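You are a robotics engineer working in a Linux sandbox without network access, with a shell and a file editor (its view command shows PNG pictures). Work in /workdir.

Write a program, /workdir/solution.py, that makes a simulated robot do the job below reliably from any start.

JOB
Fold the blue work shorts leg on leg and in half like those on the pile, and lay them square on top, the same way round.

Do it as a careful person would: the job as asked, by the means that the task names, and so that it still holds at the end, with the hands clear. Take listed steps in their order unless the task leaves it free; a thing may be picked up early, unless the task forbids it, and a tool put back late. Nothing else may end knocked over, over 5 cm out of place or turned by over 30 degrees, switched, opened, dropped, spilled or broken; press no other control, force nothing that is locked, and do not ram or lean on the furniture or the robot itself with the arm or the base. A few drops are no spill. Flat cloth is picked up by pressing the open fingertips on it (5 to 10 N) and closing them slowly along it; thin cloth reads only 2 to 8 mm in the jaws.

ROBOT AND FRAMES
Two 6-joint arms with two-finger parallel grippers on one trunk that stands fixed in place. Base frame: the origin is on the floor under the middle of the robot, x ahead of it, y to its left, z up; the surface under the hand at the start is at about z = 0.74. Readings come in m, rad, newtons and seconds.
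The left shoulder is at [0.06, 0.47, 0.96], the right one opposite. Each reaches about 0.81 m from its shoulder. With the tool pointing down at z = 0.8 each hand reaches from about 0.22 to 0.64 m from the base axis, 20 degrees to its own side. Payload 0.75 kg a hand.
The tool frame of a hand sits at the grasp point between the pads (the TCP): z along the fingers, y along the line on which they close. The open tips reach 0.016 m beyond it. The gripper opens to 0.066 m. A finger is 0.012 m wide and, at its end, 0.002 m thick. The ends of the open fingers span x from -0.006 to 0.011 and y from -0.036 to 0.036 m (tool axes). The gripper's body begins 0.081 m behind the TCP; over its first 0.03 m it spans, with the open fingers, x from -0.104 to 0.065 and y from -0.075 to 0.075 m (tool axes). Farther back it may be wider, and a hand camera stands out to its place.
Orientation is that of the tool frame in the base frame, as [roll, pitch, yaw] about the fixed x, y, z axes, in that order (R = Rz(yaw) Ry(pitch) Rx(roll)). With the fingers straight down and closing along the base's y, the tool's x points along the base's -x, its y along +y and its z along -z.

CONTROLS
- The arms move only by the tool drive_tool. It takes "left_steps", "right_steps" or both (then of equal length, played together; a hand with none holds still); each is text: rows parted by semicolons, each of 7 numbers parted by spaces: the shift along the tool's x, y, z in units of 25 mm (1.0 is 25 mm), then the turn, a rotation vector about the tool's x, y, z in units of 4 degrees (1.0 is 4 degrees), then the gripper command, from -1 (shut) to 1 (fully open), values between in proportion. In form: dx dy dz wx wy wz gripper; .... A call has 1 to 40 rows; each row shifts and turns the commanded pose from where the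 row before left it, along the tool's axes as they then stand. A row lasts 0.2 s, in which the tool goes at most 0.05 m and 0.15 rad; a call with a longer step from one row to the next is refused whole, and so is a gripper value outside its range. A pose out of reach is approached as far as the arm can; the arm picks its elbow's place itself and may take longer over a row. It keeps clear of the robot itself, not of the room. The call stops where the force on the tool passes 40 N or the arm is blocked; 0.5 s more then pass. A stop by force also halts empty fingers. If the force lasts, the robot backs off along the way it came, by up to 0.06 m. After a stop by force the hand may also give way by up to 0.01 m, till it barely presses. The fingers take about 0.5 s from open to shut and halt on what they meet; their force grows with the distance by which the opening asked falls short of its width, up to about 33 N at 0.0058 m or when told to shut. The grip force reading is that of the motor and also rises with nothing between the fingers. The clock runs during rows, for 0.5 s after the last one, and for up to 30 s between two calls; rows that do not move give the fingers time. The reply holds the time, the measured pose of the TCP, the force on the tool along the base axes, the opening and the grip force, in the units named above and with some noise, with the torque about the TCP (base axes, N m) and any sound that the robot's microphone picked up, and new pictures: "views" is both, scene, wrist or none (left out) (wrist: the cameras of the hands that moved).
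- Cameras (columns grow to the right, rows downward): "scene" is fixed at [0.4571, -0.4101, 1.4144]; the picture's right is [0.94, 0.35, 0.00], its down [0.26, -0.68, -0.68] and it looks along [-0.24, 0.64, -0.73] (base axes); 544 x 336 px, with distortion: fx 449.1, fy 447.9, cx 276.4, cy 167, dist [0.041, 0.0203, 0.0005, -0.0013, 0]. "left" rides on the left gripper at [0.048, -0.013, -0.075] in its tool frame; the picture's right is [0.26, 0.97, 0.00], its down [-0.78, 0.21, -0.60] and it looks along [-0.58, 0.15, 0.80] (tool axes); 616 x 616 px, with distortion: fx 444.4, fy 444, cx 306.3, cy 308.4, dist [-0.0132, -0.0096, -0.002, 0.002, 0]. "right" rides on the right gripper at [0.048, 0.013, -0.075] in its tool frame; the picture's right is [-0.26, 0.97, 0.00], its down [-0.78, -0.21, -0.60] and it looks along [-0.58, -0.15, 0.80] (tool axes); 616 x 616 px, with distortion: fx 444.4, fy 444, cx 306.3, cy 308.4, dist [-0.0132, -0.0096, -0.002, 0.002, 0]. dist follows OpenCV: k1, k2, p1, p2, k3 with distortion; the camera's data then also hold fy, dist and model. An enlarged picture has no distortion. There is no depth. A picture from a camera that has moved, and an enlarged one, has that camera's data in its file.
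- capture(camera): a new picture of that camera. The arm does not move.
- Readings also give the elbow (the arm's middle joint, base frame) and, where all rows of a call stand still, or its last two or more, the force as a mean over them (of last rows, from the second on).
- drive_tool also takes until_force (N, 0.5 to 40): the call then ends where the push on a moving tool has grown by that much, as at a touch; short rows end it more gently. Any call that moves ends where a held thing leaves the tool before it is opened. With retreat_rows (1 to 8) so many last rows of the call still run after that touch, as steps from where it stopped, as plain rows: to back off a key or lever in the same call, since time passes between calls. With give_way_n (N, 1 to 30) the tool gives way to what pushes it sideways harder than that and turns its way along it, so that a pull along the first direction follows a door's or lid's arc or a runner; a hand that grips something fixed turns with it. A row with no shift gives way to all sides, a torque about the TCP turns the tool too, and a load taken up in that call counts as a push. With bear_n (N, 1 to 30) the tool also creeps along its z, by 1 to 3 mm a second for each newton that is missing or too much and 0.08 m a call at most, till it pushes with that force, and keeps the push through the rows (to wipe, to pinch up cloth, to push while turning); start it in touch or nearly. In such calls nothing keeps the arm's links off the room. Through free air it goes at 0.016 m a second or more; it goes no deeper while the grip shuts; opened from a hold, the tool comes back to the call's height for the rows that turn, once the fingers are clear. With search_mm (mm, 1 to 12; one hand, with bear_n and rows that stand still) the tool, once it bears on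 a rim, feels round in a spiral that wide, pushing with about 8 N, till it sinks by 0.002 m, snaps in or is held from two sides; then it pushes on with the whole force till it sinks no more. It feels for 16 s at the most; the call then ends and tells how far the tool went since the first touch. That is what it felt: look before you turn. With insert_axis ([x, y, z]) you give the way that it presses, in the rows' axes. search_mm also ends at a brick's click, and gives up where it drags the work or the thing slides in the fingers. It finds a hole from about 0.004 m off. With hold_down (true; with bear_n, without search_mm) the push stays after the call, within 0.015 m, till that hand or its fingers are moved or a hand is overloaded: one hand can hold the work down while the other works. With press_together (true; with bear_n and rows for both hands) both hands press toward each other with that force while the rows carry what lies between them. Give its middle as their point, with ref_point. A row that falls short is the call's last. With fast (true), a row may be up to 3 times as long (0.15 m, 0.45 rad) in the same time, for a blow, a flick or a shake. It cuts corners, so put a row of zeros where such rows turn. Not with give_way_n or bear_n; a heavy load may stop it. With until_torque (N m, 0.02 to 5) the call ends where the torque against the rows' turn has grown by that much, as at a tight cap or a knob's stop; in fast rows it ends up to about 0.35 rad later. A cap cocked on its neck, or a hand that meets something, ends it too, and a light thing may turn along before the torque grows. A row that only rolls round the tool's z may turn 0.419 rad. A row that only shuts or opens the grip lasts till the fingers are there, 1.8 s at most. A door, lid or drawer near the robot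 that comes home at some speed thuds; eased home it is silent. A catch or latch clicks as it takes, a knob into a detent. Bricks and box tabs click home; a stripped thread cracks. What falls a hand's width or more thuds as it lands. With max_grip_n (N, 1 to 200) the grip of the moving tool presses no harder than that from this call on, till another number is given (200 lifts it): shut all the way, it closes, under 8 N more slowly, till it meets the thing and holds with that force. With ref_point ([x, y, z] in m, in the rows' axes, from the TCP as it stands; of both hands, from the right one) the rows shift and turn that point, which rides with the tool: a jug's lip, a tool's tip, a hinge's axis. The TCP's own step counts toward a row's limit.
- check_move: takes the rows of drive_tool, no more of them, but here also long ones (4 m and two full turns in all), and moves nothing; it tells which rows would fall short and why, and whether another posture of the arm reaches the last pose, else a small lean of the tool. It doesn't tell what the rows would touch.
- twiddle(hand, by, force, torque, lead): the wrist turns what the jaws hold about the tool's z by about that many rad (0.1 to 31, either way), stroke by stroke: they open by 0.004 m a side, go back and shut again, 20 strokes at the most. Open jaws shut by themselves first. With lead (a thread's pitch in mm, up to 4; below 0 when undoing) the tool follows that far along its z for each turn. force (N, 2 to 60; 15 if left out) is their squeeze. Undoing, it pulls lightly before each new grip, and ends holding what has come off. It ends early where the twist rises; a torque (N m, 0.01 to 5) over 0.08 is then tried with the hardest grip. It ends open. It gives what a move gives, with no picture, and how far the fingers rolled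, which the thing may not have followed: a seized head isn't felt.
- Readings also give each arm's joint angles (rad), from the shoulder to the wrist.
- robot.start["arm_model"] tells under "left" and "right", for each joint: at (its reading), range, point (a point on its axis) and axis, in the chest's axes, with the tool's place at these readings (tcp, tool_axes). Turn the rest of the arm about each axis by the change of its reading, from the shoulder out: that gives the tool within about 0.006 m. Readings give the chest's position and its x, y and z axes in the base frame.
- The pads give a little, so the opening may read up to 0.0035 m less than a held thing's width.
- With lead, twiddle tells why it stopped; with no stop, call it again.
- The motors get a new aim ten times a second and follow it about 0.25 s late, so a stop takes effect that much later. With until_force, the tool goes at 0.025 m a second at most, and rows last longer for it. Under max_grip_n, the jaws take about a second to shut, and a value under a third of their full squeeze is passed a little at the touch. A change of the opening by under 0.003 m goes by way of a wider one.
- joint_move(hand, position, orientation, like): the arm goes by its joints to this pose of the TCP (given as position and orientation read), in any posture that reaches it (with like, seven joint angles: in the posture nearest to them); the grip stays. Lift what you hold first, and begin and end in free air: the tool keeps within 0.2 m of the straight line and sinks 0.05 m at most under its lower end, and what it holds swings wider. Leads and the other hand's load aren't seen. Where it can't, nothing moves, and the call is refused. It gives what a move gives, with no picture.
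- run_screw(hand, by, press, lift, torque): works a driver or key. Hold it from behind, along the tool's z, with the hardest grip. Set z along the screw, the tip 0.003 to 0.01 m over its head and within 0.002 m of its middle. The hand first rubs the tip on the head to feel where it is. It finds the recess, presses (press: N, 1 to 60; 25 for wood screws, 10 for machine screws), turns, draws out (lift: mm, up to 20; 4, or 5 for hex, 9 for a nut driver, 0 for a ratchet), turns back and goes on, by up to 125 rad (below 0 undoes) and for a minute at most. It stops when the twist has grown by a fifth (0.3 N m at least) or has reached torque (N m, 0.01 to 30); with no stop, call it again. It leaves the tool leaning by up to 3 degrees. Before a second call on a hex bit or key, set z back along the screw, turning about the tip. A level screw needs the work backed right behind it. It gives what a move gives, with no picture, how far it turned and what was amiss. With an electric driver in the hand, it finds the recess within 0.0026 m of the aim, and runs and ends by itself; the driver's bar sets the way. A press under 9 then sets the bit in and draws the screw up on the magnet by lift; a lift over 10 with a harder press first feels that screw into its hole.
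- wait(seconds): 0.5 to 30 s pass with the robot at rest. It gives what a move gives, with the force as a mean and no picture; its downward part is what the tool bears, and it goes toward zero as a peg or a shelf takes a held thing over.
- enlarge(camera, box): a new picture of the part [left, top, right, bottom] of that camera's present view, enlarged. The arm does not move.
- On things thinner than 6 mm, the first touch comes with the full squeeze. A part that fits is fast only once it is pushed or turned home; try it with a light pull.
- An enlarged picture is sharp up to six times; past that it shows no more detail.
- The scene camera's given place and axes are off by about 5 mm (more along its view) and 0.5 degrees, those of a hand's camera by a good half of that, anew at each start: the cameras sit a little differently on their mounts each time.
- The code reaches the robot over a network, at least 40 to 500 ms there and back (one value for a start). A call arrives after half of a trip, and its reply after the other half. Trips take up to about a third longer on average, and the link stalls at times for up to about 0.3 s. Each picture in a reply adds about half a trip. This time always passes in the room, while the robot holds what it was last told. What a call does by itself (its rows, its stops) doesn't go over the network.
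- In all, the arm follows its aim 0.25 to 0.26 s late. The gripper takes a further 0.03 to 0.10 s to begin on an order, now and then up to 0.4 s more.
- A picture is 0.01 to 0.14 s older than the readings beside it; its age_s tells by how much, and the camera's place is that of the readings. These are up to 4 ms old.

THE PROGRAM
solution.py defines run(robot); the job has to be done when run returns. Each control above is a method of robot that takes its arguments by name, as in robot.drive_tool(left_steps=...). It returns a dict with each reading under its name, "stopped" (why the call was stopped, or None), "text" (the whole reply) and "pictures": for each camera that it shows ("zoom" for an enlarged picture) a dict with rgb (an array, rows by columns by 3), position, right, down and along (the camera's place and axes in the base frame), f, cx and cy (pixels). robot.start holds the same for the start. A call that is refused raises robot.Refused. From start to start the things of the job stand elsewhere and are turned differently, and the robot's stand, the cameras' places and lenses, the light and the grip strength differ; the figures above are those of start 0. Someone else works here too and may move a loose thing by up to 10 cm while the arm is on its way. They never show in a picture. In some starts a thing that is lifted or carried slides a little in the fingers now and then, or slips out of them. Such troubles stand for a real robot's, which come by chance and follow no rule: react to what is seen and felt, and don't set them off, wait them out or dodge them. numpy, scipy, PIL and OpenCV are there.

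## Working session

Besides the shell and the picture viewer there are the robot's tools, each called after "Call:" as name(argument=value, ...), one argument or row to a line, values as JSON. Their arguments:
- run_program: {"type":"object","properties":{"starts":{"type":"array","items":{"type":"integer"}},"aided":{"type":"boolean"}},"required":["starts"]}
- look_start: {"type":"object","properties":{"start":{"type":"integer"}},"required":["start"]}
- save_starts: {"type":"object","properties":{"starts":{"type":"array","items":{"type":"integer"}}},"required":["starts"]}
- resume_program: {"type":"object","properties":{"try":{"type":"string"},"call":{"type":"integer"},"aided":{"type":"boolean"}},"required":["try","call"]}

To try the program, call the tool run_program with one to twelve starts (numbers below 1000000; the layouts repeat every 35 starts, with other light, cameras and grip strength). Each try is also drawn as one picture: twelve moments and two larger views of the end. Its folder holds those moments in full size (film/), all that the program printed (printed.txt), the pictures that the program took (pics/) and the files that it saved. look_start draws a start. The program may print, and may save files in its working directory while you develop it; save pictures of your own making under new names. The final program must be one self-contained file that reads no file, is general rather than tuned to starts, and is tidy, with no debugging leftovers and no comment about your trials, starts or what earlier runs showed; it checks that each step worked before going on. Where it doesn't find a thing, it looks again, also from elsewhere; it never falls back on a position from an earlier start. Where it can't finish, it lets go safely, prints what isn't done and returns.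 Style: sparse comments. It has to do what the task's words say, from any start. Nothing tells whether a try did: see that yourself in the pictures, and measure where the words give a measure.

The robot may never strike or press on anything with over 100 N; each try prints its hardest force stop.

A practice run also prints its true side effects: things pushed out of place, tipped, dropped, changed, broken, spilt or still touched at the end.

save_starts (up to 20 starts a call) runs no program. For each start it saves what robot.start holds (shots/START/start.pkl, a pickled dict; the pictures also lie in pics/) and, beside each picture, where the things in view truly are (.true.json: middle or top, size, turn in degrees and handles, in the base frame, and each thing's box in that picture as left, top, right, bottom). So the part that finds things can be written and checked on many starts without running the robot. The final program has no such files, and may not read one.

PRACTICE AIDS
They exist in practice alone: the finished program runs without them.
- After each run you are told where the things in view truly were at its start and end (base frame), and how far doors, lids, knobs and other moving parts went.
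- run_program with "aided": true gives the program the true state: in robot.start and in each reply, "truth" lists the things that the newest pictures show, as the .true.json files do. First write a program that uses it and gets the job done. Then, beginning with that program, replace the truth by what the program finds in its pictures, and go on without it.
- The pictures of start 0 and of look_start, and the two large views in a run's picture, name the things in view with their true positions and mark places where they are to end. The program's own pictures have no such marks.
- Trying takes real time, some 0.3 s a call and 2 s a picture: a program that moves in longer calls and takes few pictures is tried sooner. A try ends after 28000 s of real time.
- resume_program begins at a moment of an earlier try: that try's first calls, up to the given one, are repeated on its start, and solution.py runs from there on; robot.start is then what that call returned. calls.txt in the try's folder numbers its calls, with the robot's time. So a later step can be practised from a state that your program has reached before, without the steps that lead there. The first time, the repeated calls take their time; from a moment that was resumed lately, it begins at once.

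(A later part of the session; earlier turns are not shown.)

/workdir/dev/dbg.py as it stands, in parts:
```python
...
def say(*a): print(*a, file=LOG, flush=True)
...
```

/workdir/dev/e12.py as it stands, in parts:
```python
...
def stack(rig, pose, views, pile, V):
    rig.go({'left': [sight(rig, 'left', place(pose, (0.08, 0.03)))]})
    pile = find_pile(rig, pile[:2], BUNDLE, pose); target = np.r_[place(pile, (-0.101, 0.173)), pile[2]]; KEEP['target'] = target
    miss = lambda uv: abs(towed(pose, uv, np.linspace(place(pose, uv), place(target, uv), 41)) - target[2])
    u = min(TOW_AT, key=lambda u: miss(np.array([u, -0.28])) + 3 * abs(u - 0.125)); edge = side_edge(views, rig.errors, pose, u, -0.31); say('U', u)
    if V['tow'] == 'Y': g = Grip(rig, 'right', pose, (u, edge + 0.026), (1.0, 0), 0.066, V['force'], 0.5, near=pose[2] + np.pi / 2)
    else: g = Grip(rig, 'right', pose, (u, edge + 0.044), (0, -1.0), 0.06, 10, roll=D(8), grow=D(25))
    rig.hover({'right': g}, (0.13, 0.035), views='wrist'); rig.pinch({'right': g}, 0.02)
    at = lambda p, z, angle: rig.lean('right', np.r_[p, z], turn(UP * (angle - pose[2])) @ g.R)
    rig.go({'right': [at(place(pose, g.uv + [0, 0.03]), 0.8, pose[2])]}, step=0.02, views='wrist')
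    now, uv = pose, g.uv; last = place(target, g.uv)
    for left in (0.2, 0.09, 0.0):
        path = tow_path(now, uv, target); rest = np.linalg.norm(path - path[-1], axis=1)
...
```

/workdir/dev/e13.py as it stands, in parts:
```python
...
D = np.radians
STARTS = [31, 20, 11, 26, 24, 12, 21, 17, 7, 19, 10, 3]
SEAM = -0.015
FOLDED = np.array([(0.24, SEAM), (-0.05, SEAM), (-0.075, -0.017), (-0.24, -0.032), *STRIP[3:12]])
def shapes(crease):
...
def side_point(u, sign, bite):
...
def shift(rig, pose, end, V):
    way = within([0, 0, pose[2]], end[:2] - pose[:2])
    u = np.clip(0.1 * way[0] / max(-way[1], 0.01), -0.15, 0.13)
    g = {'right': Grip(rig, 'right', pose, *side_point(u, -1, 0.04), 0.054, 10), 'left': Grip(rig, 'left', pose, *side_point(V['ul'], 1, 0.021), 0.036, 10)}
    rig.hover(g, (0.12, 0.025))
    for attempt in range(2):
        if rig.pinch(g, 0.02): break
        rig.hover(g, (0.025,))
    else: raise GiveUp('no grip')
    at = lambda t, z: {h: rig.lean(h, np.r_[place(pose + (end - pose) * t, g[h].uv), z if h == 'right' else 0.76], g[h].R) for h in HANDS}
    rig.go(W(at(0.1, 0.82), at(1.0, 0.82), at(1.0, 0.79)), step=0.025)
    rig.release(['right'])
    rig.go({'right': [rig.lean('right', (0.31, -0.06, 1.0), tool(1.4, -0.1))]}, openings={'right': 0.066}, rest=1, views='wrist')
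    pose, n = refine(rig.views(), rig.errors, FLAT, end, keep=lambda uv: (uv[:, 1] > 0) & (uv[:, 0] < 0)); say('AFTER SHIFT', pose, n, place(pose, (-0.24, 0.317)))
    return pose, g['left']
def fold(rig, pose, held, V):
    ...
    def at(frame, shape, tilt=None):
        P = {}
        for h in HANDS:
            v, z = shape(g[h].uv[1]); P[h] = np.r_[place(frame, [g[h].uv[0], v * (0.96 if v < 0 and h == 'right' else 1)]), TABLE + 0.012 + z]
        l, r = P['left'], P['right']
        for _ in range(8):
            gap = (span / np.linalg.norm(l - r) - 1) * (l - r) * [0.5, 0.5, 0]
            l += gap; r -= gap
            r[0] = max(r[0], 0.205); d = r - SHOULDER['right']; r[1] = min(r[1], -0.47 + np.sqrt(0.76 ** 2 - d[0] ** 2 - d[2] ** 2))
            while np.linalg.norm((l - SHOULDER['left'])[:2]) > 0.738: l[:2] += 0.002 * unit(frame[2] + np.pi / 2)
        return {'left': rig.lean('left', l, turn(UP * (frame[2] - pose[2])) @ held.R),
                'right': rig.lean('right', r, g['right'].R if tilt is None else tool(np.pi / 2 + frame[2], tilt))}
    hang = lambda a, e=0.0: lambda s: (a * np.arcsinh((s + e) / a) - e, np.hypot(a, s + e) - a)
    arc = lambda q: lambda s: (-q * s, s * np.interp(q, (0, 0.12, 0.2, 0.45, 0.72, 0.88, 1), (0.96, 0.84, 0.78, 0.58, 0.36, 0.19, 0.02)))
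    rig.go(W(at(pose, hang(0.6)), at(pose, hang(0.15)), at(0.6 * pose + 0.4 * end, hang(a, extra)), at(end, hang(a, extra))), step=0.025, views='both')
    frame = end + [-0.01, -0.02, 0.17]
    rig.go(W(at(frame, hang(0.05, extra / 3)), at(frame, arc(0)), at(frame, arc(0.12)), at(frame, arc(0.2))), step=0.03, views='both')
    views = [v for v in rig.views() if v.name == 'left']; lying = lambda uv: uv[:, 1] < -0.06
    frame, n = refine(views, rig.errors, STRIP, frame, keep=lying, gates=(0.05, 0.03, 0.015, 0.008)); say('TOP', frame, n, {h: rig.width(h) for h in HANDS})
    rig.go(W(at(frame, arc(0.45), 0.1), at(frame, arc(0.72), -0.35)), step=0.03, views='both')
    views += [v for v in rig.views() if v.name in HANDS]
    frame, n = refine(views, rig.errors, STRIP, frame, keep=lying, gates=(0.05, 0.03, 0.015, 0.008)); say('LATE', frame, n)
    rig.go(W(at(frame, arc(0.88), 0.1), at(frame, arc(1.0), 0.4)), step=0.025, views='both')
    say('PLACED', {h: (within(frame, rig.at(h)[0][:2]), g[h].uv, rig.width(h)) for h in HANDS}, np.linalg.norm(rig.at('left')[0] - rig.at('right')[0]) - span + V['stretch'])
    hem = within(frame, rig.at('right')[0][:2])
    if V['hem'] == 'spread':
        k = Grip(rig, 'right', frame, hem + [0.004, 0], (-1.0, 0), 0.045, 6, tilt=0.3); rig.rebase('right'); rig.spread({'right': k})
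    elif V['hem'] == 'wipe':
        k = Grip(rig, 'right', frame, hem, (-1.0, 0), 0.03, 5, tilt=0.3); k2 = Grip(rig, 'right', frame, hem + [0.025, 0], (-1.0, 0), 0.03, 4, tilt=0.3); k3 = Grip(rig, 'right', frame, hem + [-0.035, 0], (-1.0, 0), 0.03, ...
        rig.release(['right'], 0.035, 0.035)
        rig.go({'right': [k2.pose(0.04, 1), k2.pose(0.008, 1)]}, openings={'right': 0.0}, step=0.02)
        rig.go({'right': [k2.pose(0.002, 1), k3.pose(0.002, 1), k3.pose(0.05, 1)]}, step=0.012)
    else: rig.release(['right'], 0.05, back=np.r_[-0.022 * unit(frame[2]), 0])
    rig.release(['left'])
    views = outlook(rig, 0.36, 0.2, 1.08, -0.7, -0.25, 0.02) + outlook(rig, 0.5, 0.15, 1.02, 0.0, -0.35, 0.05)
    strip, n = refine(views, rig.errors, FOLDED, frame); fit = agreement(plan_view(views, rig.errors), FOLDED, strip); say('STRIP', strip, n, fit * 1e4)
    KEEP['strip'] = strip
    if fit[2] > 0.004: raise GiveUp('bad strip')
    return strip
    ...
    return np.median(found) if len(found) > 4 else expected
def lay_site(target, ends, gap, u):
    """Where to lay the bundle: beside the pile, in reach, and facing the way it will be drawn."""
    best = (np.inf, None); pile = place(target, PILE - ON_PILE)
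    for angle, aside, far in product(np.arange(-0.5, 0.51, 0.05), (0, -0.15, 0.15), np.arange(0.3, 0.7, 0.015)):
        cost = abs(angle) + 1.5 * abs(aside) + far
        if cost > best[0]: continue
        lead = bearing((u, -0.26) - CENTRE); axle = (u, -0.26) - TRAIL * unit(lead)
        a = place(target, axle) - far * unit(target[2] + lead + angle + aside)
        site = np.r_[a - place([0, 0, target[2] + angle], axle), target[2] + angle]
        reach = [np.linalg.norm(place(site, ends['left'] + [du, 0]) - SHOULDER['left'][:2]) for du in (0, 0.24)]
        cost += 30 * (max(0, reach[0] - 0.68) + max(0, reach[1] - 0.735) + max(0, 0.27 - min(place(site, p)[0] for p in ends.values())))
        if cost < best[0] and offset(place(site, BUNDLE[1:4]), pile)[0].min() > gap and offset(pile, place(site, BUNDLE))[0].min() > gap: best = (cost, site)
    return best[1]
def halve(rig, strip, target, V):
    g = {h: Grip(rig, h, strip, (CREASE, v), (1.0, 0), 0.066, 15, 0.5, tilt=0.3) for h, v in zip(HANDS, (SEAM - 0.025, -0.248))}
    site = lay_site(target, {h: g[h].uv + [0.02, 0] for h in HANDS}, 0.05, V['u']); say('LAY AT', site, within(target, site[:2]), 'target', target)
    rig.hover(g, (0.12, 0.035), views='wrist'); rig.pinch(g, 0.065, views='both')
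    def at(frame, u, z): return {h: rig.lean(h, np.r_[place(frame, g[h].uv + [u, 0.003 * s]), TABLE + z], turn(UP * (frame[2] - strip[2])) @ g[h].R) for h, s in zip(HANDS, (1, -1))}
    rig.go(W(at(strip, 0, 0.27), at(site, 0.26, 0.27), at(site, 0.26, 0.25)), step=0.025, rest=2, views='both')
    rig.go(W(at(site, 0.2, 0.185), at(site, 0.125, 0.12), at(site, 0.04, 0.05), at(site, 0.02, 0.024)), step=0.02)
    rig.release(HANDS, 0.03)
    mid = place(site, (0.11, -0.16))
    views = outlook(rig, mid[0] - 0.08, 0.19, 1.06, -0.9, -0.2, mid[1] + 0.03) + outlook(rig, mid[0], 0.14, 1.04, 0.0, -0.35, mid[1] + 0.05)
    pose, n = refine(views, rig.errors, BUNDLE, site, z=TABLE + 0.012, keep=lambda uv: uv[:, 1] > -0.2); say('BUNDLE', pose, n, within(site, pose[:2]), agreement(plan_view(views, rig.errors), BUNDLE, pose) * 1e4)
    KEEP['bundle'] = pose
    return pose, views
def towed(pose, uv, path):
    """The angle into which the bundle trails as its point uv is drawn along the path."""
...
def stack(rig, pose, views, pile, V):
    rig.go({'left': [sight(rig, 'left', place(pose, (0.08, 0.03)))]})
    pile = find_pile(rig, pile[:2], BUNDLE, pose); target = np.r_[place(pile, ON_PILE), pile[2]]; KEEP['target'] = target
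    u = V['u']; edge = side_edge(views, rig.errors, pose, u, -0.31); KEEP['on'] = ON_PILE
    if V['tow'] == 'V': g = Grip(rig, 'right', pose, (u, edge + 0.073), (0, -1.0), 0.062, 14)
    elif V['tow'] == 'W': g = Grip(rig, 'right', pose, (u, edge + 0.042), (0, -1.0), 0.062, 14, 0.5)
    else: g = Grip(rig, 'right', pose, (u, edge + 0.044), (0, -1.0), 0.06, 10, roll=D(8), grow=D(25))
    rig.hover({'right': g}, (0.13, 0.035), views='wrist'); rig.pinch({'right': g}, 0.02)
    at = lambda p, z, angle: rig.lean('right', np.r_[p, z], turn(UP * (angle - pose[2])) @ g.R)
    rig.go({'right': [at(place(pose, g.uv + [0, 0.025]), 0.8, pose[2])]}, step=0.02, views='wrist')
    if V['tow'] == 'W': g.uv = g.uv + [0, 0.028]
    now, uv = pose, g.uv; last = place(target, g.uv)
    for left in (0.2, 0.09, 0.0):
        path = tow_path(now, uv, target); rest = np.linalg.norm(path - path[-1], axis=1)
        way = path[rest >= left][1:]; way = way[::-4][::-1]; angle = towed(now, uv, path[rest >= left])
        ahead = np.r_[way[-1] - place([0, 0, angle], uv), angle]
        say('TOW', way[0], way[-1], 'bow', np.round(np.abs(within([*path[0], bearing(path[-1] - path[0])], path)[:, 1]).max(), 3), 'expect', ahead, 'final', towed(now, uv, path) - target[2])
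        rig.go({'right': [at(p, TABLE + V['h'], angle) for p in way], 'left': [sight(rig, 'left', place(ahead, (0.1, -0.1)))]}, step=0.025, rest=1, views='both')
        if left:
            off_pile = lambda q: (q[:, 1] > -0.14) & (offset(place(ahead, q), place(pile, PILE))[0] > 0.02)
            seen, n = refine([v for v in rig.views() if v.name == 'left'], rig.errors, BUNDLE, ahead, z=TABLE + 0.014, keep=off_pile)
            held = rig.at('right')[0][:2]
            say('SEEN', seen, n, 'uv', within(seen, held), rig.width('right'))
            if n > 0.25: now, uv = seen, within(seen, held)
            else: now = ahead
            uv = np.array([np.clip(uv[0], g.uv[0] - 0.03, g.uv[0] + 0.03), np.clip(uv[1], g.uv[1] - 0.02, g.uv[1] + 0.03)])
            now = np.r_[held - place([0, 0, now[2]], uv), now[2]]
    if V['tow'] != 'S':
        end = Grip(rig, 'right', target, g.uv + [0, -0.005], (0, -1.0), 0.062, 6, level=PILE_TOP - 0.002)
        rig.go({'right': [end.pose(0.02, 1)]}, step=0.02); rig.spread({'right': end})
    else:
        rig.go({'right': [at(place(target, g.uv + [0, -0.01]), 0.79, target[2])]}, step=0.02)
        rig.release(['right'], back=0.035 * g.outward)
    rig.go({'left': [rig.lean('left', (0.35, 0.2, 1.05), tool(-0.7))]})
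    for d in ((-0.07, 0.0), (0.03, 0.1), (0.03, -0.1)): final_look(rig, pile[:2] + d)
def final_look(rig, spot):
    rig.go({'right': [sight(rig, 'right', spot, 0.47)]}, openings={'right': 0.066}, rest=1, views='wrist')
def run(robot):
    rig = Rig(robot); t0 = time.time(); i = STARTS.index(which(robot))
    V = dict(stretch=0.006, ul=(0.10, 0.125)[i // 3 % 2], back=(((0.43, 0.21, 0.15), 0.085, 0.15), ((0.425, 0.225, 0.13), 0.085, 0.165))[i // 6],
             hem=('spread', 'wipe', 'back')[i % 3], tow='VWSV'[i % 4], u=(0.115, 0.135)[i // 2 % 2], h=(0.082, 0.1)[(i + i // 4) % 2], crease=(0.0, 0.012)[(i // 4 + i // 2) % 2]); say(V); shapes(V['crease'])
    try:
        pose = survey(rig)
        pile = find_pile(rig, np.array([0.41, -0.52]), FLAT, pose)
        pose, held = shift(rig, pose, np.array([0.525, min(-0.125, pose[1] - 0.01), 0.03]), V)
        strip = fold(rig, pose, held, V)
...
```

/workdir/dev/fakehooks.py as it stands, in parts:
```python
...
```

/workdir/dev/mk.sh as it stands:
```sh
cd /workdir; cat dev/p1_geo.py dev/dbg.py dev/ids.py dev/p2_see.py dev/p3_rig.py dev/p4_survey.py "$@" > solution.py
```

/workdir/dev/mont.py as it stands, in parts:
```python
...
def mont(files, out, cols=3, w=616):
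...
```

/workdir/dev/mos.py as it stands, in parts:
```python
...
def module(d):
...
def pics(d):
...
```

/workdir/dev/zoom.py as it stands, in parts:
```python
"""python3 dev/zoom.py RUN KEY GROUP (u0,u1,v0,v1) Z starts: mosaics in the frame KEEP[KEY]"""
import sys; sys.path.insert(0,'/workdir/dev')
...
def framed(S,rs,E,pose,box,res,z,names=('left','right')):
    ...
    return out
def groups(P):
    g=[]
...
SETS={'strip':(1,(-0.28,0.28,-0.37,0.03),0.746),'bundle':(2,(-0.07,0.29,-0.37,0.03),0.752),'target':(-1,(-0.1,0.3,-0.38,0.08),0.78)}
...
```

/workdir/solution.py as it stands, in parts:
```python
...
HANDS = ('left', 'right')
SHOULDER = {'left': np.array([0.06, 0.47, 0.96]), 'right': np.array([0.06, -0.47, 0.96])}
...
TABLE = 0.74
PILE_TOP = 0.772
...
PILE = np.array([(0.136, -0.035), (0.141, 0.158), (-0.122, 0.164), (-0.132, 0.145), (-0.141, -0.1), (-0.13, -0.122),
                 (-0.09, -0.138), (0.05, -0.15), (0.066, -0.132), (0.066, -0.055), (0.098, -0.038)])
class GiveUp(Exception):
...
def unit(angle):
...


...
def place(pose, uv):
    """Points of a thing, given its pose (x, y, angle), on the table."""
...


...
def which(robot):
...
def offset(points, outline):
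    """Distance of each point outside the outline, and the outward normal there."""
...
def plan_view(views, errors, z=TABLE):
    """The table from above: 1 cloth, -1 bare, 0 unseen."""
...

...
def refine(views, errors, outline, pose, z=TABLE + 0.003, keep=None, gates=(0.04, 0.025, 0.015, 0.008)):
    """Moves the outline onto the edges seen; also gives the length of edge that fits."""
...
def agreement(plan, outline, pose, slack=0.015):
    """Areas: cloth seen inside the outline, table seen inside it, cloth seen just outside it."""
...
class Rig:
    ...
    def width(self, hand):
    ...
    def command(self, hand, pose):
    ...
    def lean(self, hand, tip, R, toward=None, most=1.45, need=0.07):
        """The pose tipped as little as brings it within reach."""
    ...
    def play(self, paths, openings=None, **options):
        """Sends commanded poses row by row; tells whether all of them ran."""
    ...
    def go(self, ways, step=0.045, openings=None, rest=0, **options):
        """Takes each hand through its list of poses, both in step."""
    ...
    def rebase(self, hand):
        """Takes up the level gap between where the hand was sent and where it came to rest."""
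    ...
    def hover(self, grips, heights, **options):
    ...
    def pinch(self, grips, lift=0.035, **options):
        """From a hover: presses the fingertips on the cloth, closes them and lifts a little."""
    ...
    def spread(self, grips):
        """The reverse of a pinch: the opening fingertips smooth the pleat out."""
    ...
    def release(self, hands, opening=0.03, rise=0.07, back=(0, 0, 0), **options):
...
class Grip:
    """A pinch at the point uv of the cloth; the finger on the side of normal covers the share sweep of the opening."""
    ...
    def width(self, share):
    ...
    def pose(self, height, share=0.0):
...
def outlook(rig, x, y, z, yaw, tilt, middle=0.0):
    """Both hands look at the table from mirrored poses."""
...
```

```bash
cd /workdir; cat >> dev/dbg.py <<'E'
def mark(name, pose, n): KEEP.setdefault('looks', {})[name] = (pose, list(range(len(KEEP['pics']) - n, len(KEEP['pics']))))
E
python3 - <<'E'
s=open('dev/zoom.py').read()
a=s.index("def groups(P)")
s=s[:a]+'''SETS={'strip':((-0.28,0.28,-0.35,0.03),0.748),'bundl':((-0.06,0.28,-0.35,0.03),0.752),'targe':((-0.08,0.28,-0.36,0.06),0.78)}
if __name__=='__main__':
    S=module('/workdir/solution.py'); run,keys=sys.argv[1:3]; res=float(os.environ.get('RES',0.0012)); ims=[]
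    for s in sys.argv[3:] or sorted((d.split('start')[-1] for d in glob.glob(f'/workdir/runs/{run}_start*')),key=int):
        C,K=pics(f'/workdir/runs/{run}_start{s}'); P=K['pics']
        for key in keys.split(','):
            if key not in K.get('looks',{}): continue
            box,z=SETS[key[:5]]; pose,idx=K['looks'][key]
            im=framed(S,[P[i][2] for i in idx],K['errors'],pose,box,res,z)
            if key[:5]=='targe':
                q=S.PILE-K['on']; cv2.polylines(im,[np.round(np.c_[(box[3]-q[:,1])/res,(box[1]-q[:,0])/res]).astype('i4')],True,(0,0,255),1)
            cv2.putText(im,s+key[6:],(5,20),0,0.7,(0,0,0),2); ims.append(im)
    mont(ims,'/workdir/pics/m.png',int(os.environ.get('COLS',6)),ims[0].shape[1])
'''
open('dev/zoom.py','w').write(s)

s=open('dev/e13.py').read()
s=s.replace("STARTS = [31, 20, 11, 26, 24, 12, 21, 17, 7, 19, 10, 3]","STARTS = [0, 2, 4, 5, 6, 9, 14, 18, 22, 27, 21, 26]")
s=s.replace("i = STARTS.index(which(robot))","i = STARTS.index(which(robot)) if which(robot) in STARTS else which(robot) % 12; say('layout', which(robot))")
a=s.index("    g = {'right': Grip(rig, 'right', pose, *side_point(u"); b=s.index("    at = lambda t, z:")
s=s[:a]+'''    g = {'right': Grip(rig, 'right', pose, *side_point(u, -1, 0.04), 0.054, 10), 'left': Grip(rig, 'left', pose, *side_point(V['ul'], 1, 0.025), 0.04, 10)}
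    rig.hover(g, (0.12, 0.025))
    for attempt in range(3):
        if rig.pinch(g, 0.02): break
        rig.release(HANDS, 0.05, 0.04)
        g['left'] = Grip(rig, 'left', pose, *side_point(V['ul'], 1, 0.03 + 0.004 * attempt), 0.048 + 0.004 * attempt, 11)
        rig.hover(g, (0.07, 0.025))
    else: raise GiveUp('no grip')
'''+s[b:]
s=s.replace("(0.96 if v < 0 and h == 'right' else 1)","(1 if v > 0 else 0.975 if h == 'right' else 1.02)")
s=s.replace("at(frame, arc(0.88), 0.1), at(frame, arc(1.0), 0.4)","at(frame, arc(0.88), V['tilt'] - 0.3), at(frame, arc(1.0), V['tilt'])")
a=s.index("    elif V['hem'] == 'wipe':"); b=s.index("    else: rig.release(['right'], 0.05, back")
s=s[:a]+s[b:]
s=s.replace("""    KEEP['strip'] = strip
""","""    mark('strip', strip, 2)
    k = {'right': Grip(rig, 'right', strip, (-0.03, -0.183), (0, -1.0), 0.066, V['comb'], level=TABLE + 0.003)}
    rig.go({'right': [k['right'].pose(z, 1) for z in (0.12, 0.035)]}, openings={'right': 0.0}, views='wrist'); rig.rebase('right'); rig.spread(k)
    views = outlook(rig, 0.5, 0.15, 1.02, 0.0, -0.35, 0.05) + outlook(rig, 0.36, 0.2, 1.08, -0.7, -0.25, 0.02)
    strip, n = refine(views, rig.errors, FOLDED, strip); fit = agreement(plan_view(views, rig.errors), FOLDED, strip); say('STRIP', strip, n, fit * 1e4); mark('strip_2', strip, 2)
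""")
a=s.index("def lay_site("); b=s.index("def halve(")
s=s[:a]+'''def lay_site(target, ends):
    """Where to lay the bundle: beside the pile, in reach, and facing the way it will be drawn."""
    pile = place(target, PILE - ON_PILE); angle = 0.6 * target[2] - 0.08
    for far in np.arange(0.3, 0.8, 0.01):
        x, y = target[:2] + far * unit(target[2] + np.pi / 2)
        least = 0.265 - min(place([0, 0, angle], p)[0] for p in ends.values())
        for x in np.arange(min(max(x, least), 0.41), max(least, x - 0.08) - 0.001, -0.01):
            site = np.array([x, y, angle]); laid = place(site + [0, 0, 0.08], BUNDLE)
            reach = [np.linalg.norm(place(site, ends['left'] + [du, 0]) - SHOULDER['left'][:2]) for du in (0, 0.24)]
            if reach[0] < 0.68 and reach[1] < 0.735 and offset(laid, pile)[0].min() > 0.045 and offset(pile, laid)[0].min() > 0.045: return site
    return np.array([0.38, 0.14, angle])
'''+s[b:]
s=s.replace("for h in HANDS}, 0.05, V['u'])","for h in HANDS})")
s=s.replace("KEEP['bundle'] = pose","mark('bundle', pose, 2)")
s=s.replace("for left in (0.2, 0.09, 0.0):","for left in (0.3, 0.18, 0.09, 0.0):\n        if np.linalg.norm(place(now, uv) - place(target, uv)) < left + 0.06 and left: continue")
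a=s.index("    if V['tow'] != 'S':\n        end"); b=s.index("    rig.go({'left': [rig.lean('left', (0.35, 0.2, 1.05)")
s=s[:a]+'''    if V['end'] == 'press':
        end = Grip(rig, 'right', target, g.uv + [0, -0.005], (0, -1.0), 0.066, 10, level=PILE_TOP - 0.002, roll=-0.1)
        rig.go({'right': [end.pose(0.02, 1)]}, step=0.02); rig.spread({'right': end})
    else:
        end = Grip(rig, 'right', target, g.uv + [0, -0.004], (0, -1.0), 0.066, 6, level=PILE_TOP); z = V['end']
        rig.go({'right': [end.pose(z, 1)]}, step=0.02)
        rig.play({'right': [rig.command('right', end.pose(z, s)) for s in (0.75, 0.5, 0.25, 0, 0)]}, {'right': [end.width(s) for s in (0.75, 0.5, 0.25, 0, 0)]})
        rig.go({'right': [end.pose(z + 0.07)]}, step=0.02)
'''+s[b:]
s=s.replace("final_look(rig, pile[:2] + d)\n","final_look(rig, pile[:2] + d)\n    mark('target', target, 3)\n")
a=s.index("    V = dict("); b=s.index("    try:\n        pose = survey")
s=s[:a]+'''    V = dict(stretch=0.006, ul=(0.105, 0.135)[i // 3 % 2], back=((0.43, 0.21, 0.15), 0.085, 0.15), tilt=(0.4, 0.8)[i // 6], comb=(3, 6)[i // 2 % 2],
             hem=('spread', 'back')[i % 2], tow='WV'[(i + i // 6) % 2], u=0.115, h=0.082, crease=(0.008, 0.0)[(i // 4 + i // 2) % 2], end=('press', 0.015, 0.035)[i % 3]); say(V); shapes(V['crease'])
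'''+s[b:]
open('dev/e14.py','w').write(s)
E
sh dev/mk.sh dev/e14.py; for s in 31 20 11 26 24 12 21 17 7 19 10 3; do python3 dev/fake2.py $s 2>&1 | grep -v ^real| tail -2; grep -E "LOW|LAY|!!" /tmp/fk/log.txt | cut -c1-170; grep TOW /tmp/fk/log.txt | head -1 | sed 's/.*bow/   bow/' ; done
```

```text
LAY AT [ 0.35   0.067 -0.132] [-0.073  0.354] target [ 0.392 -0.291 -0.087]
   bow 0.058 expect [ 0.365 -0.139  0.15 ] final -0.004104199540874695
LAY AT [ 0.262  0.062 -0.101] [0.008 0.34 ] target [ 0.242 -0.278 -0.034]
   bow 0.023 expect [ 0.254 -0.082 -0.159] final -0.001213324828210044
LAY AT [ 0.257 -0.04  -0.048] [0.047 0.347] target [ 0.228 -0.389  0.054]
   bow 0.075 expect [ 0.25  -0.185 -0.304] final 0.0029926448575974957
LAY AT [ 0.38  0.14 -0.31] [-0.196  0.58 ] target [ 0.345 -0.471 -0.383]
   bow 0.072 expect [ 0.358 -0.193 -0.071] final -0.004159770149874564
LAY AT [ 0.38   0.14  -0.257] [-0.111  0.367] target [ 0.38  -0.243 -0.296]
   bow 0.077 expect [ 0.367  0.042 -0.097] final -0.004540701372040268
LAY AT [ 0.293 -0.006 -0.059] [-0.02   0.351] target [ 0.325 -0.356  0.034]
   bow 0.009 expect [ 0.302 -0.17   0.044] final 0.005061365490598407
LAY AT [ 0.241 -0.059  0.098] [0.146 0.355] target [ 0.206 -0.442  0.297]
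   bow 0.084 expect [ 0.249 -0.216 -0.246] final -0.15915050845679274
LAY AT [ 0.301  0.011 -0.153] [-0.079  0.36 ] target [ 0.336 -0.356 -0.122]
   bow 0.044 expect [ 0.299 -0.063 -0.058] final -0.0019755017875498493
LAY AT [ 0.296  0.062 -0.059] [0.   0.35] target [ 0.308 -0.288  0.034]
   bow 0.009 expect [ 0.299 -0.093 -0.042] final -0.0021748791993236385
LAY AT [ 0.287  0.004 -0.143] [-0.08   0.372] target [ 0.328 -0.373 -0.105]
   bow 0.058 expect [ 0.284 -0.075 -0.016] final 0.00027625495082336804
LAY AT [ 0.243 -0.055  0.045] [0.046 0.36 ] target [ 0.273 -0.417  0.208]
   bow 0.062 expect [ 0.256 -0.219 -0.118] final -0.003743787531426873
LAY AT [ 0.41   0.135 -0.217] [-0.073  0.463] target [ 0.376 -0.333 -0.228]
   bow 0.015 expect [ 0.396 -0.034 -0.17 ] final -0.003445136328299153
```

```bash
cd /workdir; python3 - <<'E'
s=open('dev/e14.py').read()
s=s.replace("np.arange(min(max(x, least), 0.41), max(least, x - 0.08) - 0.001, -0.01)","np.arange(min(max(x, least), 0.43), max(least, min(x - 0.02, 0.41)) - 0.001, -0.01)").replace("reach[1] < 0.735","reach[1] < 0.75").replace("angle = 0.6 * target[2] - 0.08","angle = 0.5 * target[2] - 0.06")
open('dev/e14.py','w').write(s)
E
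sh dev/mk.sh dev/e14.py; for s in 31 11 26 24 21 17 19; do python3 dev/fake2.py $s 2>&1 | grep -v ^real| tail -2; grep -E "LOW|LAY|!!" /tmp/fk/log.txt | cut -c1-170; grep TOW /tmp/fk/log.txt | head -1 | sed 's/.*bow/   bow/' ; done
```

```text
LAY AT [ 0.406  0.107 -0.103] [-0.02   0.398] target [ 0.392 -0.291 -0.087]
   bow 0.005 expect [ 0.403  0.019 -0.109] final 0.0037726061673180877
LAY AT [ 0.253 -0.04  -0.033] [0.044 0.348] target [ 0.228 -0.389  0.054]
   bow 0.071 expect [ 0.249 -0.185 -0.284] final -0.0020933076565334344
LAY AT [ 0.41   0.114 -0.252] [-0.158  0.566] target [ 0.345 -0.471 -0.383]
   bow 0.044 expect [ 0.381 -0.187 -0.171] final -0.0016520642217393577
LAY AT [ 0.41   0.12  -0.208] [-0.077  0.357] target [ 0.38  -0.243 -0.296]
   bow 0.039 expect [ 0.401  0.048 -0.16 ] final -0.0003193336519135559
LAY AT [ 0.242 -0.059  0.089] [0.146 0.355] target [ 0.206 -0.442  0.297]
   bow 0.084 expect [ 0.249 -0.207 -0.242] final -0.1589710179724731
LAY AT [ 0.364  0.041 -0.121] [-0.02   0.398] target [ 0.336 -0.356 -0.122]
   bow 0.025 expect [ 0.362 -0.042 -0.183] final 0.0034428032181062357
LAY AT [ 0.35   0.034 -0.112] [-0.02   0.408] target [ 0.328 -0.373 -0.105]
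   bow 0.005 expect [ 0.345 -0.066 -0.124] final 0.0001624971773485362
```

```bash
cd /workdir; python3 - <<'E'
s=open('dev/e14.py').read()
s=s.replace("    u = V['u']; edge","""    miss = lambda uv: abs(towed(pose, uv, np.linspace(place(pose, uv), place(target, uv), 41)) - target[2])
    u = min(np.arange(0.085, 0.126, 0.01), key=lambda u: miss(np.array([u, -0.24])) + 4 * abs(u - 0.115)); say('U', u); edge""")
open('dev/e14.py','w').write(s)
E
sh dev/mk.sh dev/e14.py; for s in 31 11 26 21 10; do python3 dev/fake2.py $s 2>&1 | grep -v ^real| tail -2; grep -E "LOW|^U|!!" /tmp/fk/log.txt | cut -c1-170; grep TOW /tmp/fk/log.txt | head -1 | sed 's/.*bow/   bow/' ; done
```

```text
U 0.11499999999999999
   bow 0.005 expect [ 0.403  0.019 -0.109] final 0.0037726061673180877
U 0.095
   bow 0.009 expect [ 0.238 -0.21   0.061] final -0.004611993318319692
U 0.12499999999999999
   bow 0.005 expect [ 0.389 -0.164 -0.336] final -0.0052716186691744715
U 0.085
   bow 0.033 expect [ 0.216 -0.237  0.083] final -0.002601771800611774
U 0.105
   bow 0.024 expect [ 0.251 -0.222  0.05 ] final 0.0017713845264440975
```

Call:
run_program(
  starts=[35,72,109,145,181,219,259,298,337,377,406,446],
  aided=true,
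)

```text
start 35: the program ran to its end; ended at 167 s after 59 calls; force stops 0; side effects: none; picture: runs/017_start35/film.png
truly, at the start (base frame, m): blue work shorts middle [0.418, -0.01, 0.743]; folded work shorts middle [0.453, -0.537, 0.764], turned -107.0 degrees; folded work shorts middle [0.444, -0.522, 0.748], turned -109.0 degrees
truly, at the end (base frame, m): blue work shorts middle [0.445, -0.514, 0.783]; folded work shorts middle [0.453, -0.537, 0.764], turned -107.0 degrees; folded work shorts middle [0.444, -0.522, 0.748], turned -109.0 degrees
real 2062 sim 166.7

start 72: the program ran to its end; ended at 163 s after 65 calls; force stops 0; side effects: none; picture: runs/017_start72/film.png
truly, at the start (base frame, m): blue work shorts middle [0.418, -0.01, 0.743]; folded work shorts middle [0.44, -0.582, 0.764], turned -106.0 degrees; folded work shorts middle [0.43, -0.568, 0.748], turned -108.0 degrees
truly, at the end (base frame, m): blue work shorts middle [0.43, -0.555, 0.783]; folded work shorts middle [0.44, -0.582, 0.764], turned -106.0 degrees; folded work shorts middle [0.43, -0.568, 0.748], turned -108.0 degrees
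real 2073 sim 163.4

start 109: the program ran to its end; ended at 153 s after 61 calls; force stops 0; side effects: none; picture: runs/017_start109/film.png
truly, at the start (base frame, m): blue work shorts middle [0.418, -0.01, 0.743]
truly, at the end (base frame, m): blue work shorts middle [0.361, -0.434, 0.773]; folded work shorts middle [0.38, -0.532, 0.764], turned -73.0 degrees; folded work shorts middle [0.359, -0.528, 0.748], turned -75.0 degrees
real 1824 sim 153.1

start 145: the program ran to its end; ended at 164 s after 58 calls; force stops 0; side effects: none; picture: runs/017_start145/film.png
truly, at the start (base frame, m): blue work shorts middle [0.468, 0.09, 0.743]
truly, at the end (base frame, m): blue work shorts middle [0.367, -0.425, 0.784]; folded work shorts middle [0.387, -0.465, 0.764], turned -92.0 degrees; folded work shorts middle [0.367, -0.464, 0.748], turned -94.0 degrees
real 2052 sim 164.2

start 181: the program ran to its end; ended at 161 s after 56 calls; force stops 1, the hardest at 40 N; side effects: none; picture: runs/017_start181/film.png
truly, at the start (base frame, m): blue work shorts middle [0.418, 0.09, 0.743]
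truly, at the end (base frame, m): blue work shorts middle [0.4, -0.362, 0.78]; folded work shorts middle [0.405, -0.454, 0.764], turned -93.0 degrees; folded work shorts middle [0.384, -0.45, 0.748], turned -96.0 degrees
real 2115 sim 160.4

start 219: the program ran to its end; ended at 194 s after 62 calls; force stops 1, the hardest at 45 N; side effects: none; picture: runs/017_start219/film.png
truly, at the start (base frame, m): blue work shorts middle [0.418, 0.09, 0.743]
truly, at the end (base frame, m): blue work shorts middle [0.328, -0.383, 0.785]; folded work shorts middle [0.343, -0.44, 0.764], turned -85.0 degrees; folded work shorts middle [0.325, -0.44, 0.748], turned -87.0 degrees
real 2308 sim 193.6

start 259: the program ran to its end; ended at 168 s after 60 calls; force stops 0; side effects: none; picture: runs/017_start259/film.png
truly, at the start (base frame, m): blue work shorts middle [0.468, -0.06, 0.743]
truly, at the end (base frame, m): blue work shorts middle [0.443, -0.578, 0.784]; folded work shorts middle [0.465, -0.62, 0.764], turned -101.0 degrees; folded work shorts middle [0.451, -0.608, 0.748], turned -104.0 degrees
real 2063 sim 168.1

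start 298: the program ran to its end; ended at 164 s after 58 calls; force stops 0; side effects: none; picture: runs/017_start298/film.png
truly, at the start (base frame, m): blue work shorts middle [0.418, -0.06, 0.743]
truly, at the end (base frame, m): blue work shorts middle [0.463, -0.604, 0.783]; folded work shorts middle [0.459, -0.628, 0.764], turned -103.0 degrees; folded work shorts middle [0.446, -0.616, 0.748], turned -106.0 degrees
real 2158 sim 163.9

start 337: the program ran to its end; ended at 154 s after 59 calls; force stops 0; side effects: none; picture: runs/017_start337/film.png
truly, at the start (base frame, m): blue work shorts middle [0.418, -0.01, 0.743]
truly, at the end (base frame, m): blue work shorts middle [0.391, -0.561, 0.783]; folded work shorts middle [0.412, -0.585, 0.764], turned -96.0 degrees; folded work shorts middle [0.394, -0.577, 0.748], turned -99.0 degrees
real 1933 sim 154.0

start 377: the program ran to its end; ended at 177 s after 59 calls; force stops 0; side effects: none; picture: runs/017_start377/film.png
truly, at the start (base frame, m): blue work shorts middle [0.468, -0.11, 0.743]
truly, at the end (base frame, m): blue work shorts middle [0.382, -0.606, 0.781]; folded work shorts middle [0.405, -0.664, 0.764], turned -88.0 degrees; folded work shorts middle [0.386, -0.667, 0.748], turned -91.0 degrees
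real 2230 sim 177.2

start 406: the program ran to its end; ended at 158 s after 58 calls; force stops 0; side effects: none; picture: runs/017_start406/film.png
truly, at the start (base frame, m): blue work shorts middle [0.418, -0.01, 0.743]
truly, at the end (base frame, m): blue work shorts middle [0.338, -0.523, 0.787]; folded work shorts middle [0.364, -0.574, 0.764], turned -73.0 degrees; folded work shorts middle [0.343, -0.57, 0.748], turned -76.0 degrees
real 2031 sim 158.1

start 446: the program ran to its end; ended at 169 s after 58 calls; force stops 1, the hardest at 40 N; side effects: none; picture: runs/017_start446/film.png
truly, at the start (base frame, m): blue work shorts middle [0.418, -0.11, 0.743]
truly, at the end (base frame, m): blue work shorts middle [0.384, -0.637, 0.783]; folded work shorts middle [0.384, -0.674, 0.764], turned -112.0 degrees; folded work shorts middle [0.379, -0.656, 0.748], turned -114.0 degrees
real 2128 sim 169.3
```

```bash
cd /workdir; for d in $(ls -d runs/017_start* | sort -t t -k3 -n); do echo -n "${d#*start} "; grep -E '^\{|^U ' $d/log.txt | tr '\n' ' ' | sed -e "s/'//g" -e 's/stretch: 0.006, //' -e 's/back: ((.*), 0.085, 0.15), //' -e 's/u: 0.115, h: 0.082, //'; echo; done; COLS=4 RES=0.001 python3 dev/zoom.py 017 target; cp pics/m.png pics/m1.png;  COLS=6 RES=0.0012 python3 dev/zoom.py 017 strip,strip_2
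```

```text
35 {ul: 0.105, tilt: 0.4, comb: 3, hem: spread, tow: W, crease: 0.008, end: press} U 0.12499999999999999 
72 {ul: 0.105, tilt: 0.4, comb: 3, hem: back, tow: V, crease: 0.008, end: 0.015} U 0.12499999999999999 
109 {ul: 0.135, tilt: 0.8, comb: 6, hem: back, tow: W, crease: 0.0, end: 0.035} U 0.085 
145 {ul: 0.135, tilt: 0.4, comb: 3, hem: back, tow: V, crease: 0.0, end: 0.035} U 0.105 
181 {ul: 0.105, tilt: 0.4, comb: 3, hem: spread, tow: W, crease: 0.008, end: press} U 0.11499999999999999 
219 {ul: 0.135, tilt: 0.4, comb: 6, hem: back, tow: V, crease: 0.0, end: press} U 0.085 
259 {ul: 0.105, tilt: 0.4, comb: 6, hem: spread, tow: W, crease: 0.0, end: 0.035} U 0.11499999999999999 
298 {ul: 0.135, tilt: 0.8, comb: 3, hem: back, tow: W, crease: 0.008, end: press} U 0.12499999999999999 
337 {ul: 0.105, tilt: 0.8, comb: 6, hem: back, tow: W, crease: 0.008, end: 0.015} U 0.11499999999999999 
377 {ul: 0.135, tilt: 0.8, comb: 6, hem: spread, tow: V, crease: 0.0, end: 0.015} U 0.105 
406 {ul: 0.105, tilt: 0.4, comb: 6, hem: spread, tow: W, crease: 0.0, end: 0.035} U 0.085 
446 {ul: 0.135, tilt: 0.8, comb: 3, hem: back, tow: W, crease: 0.008, end: press} U 0.12499999999999999 
```

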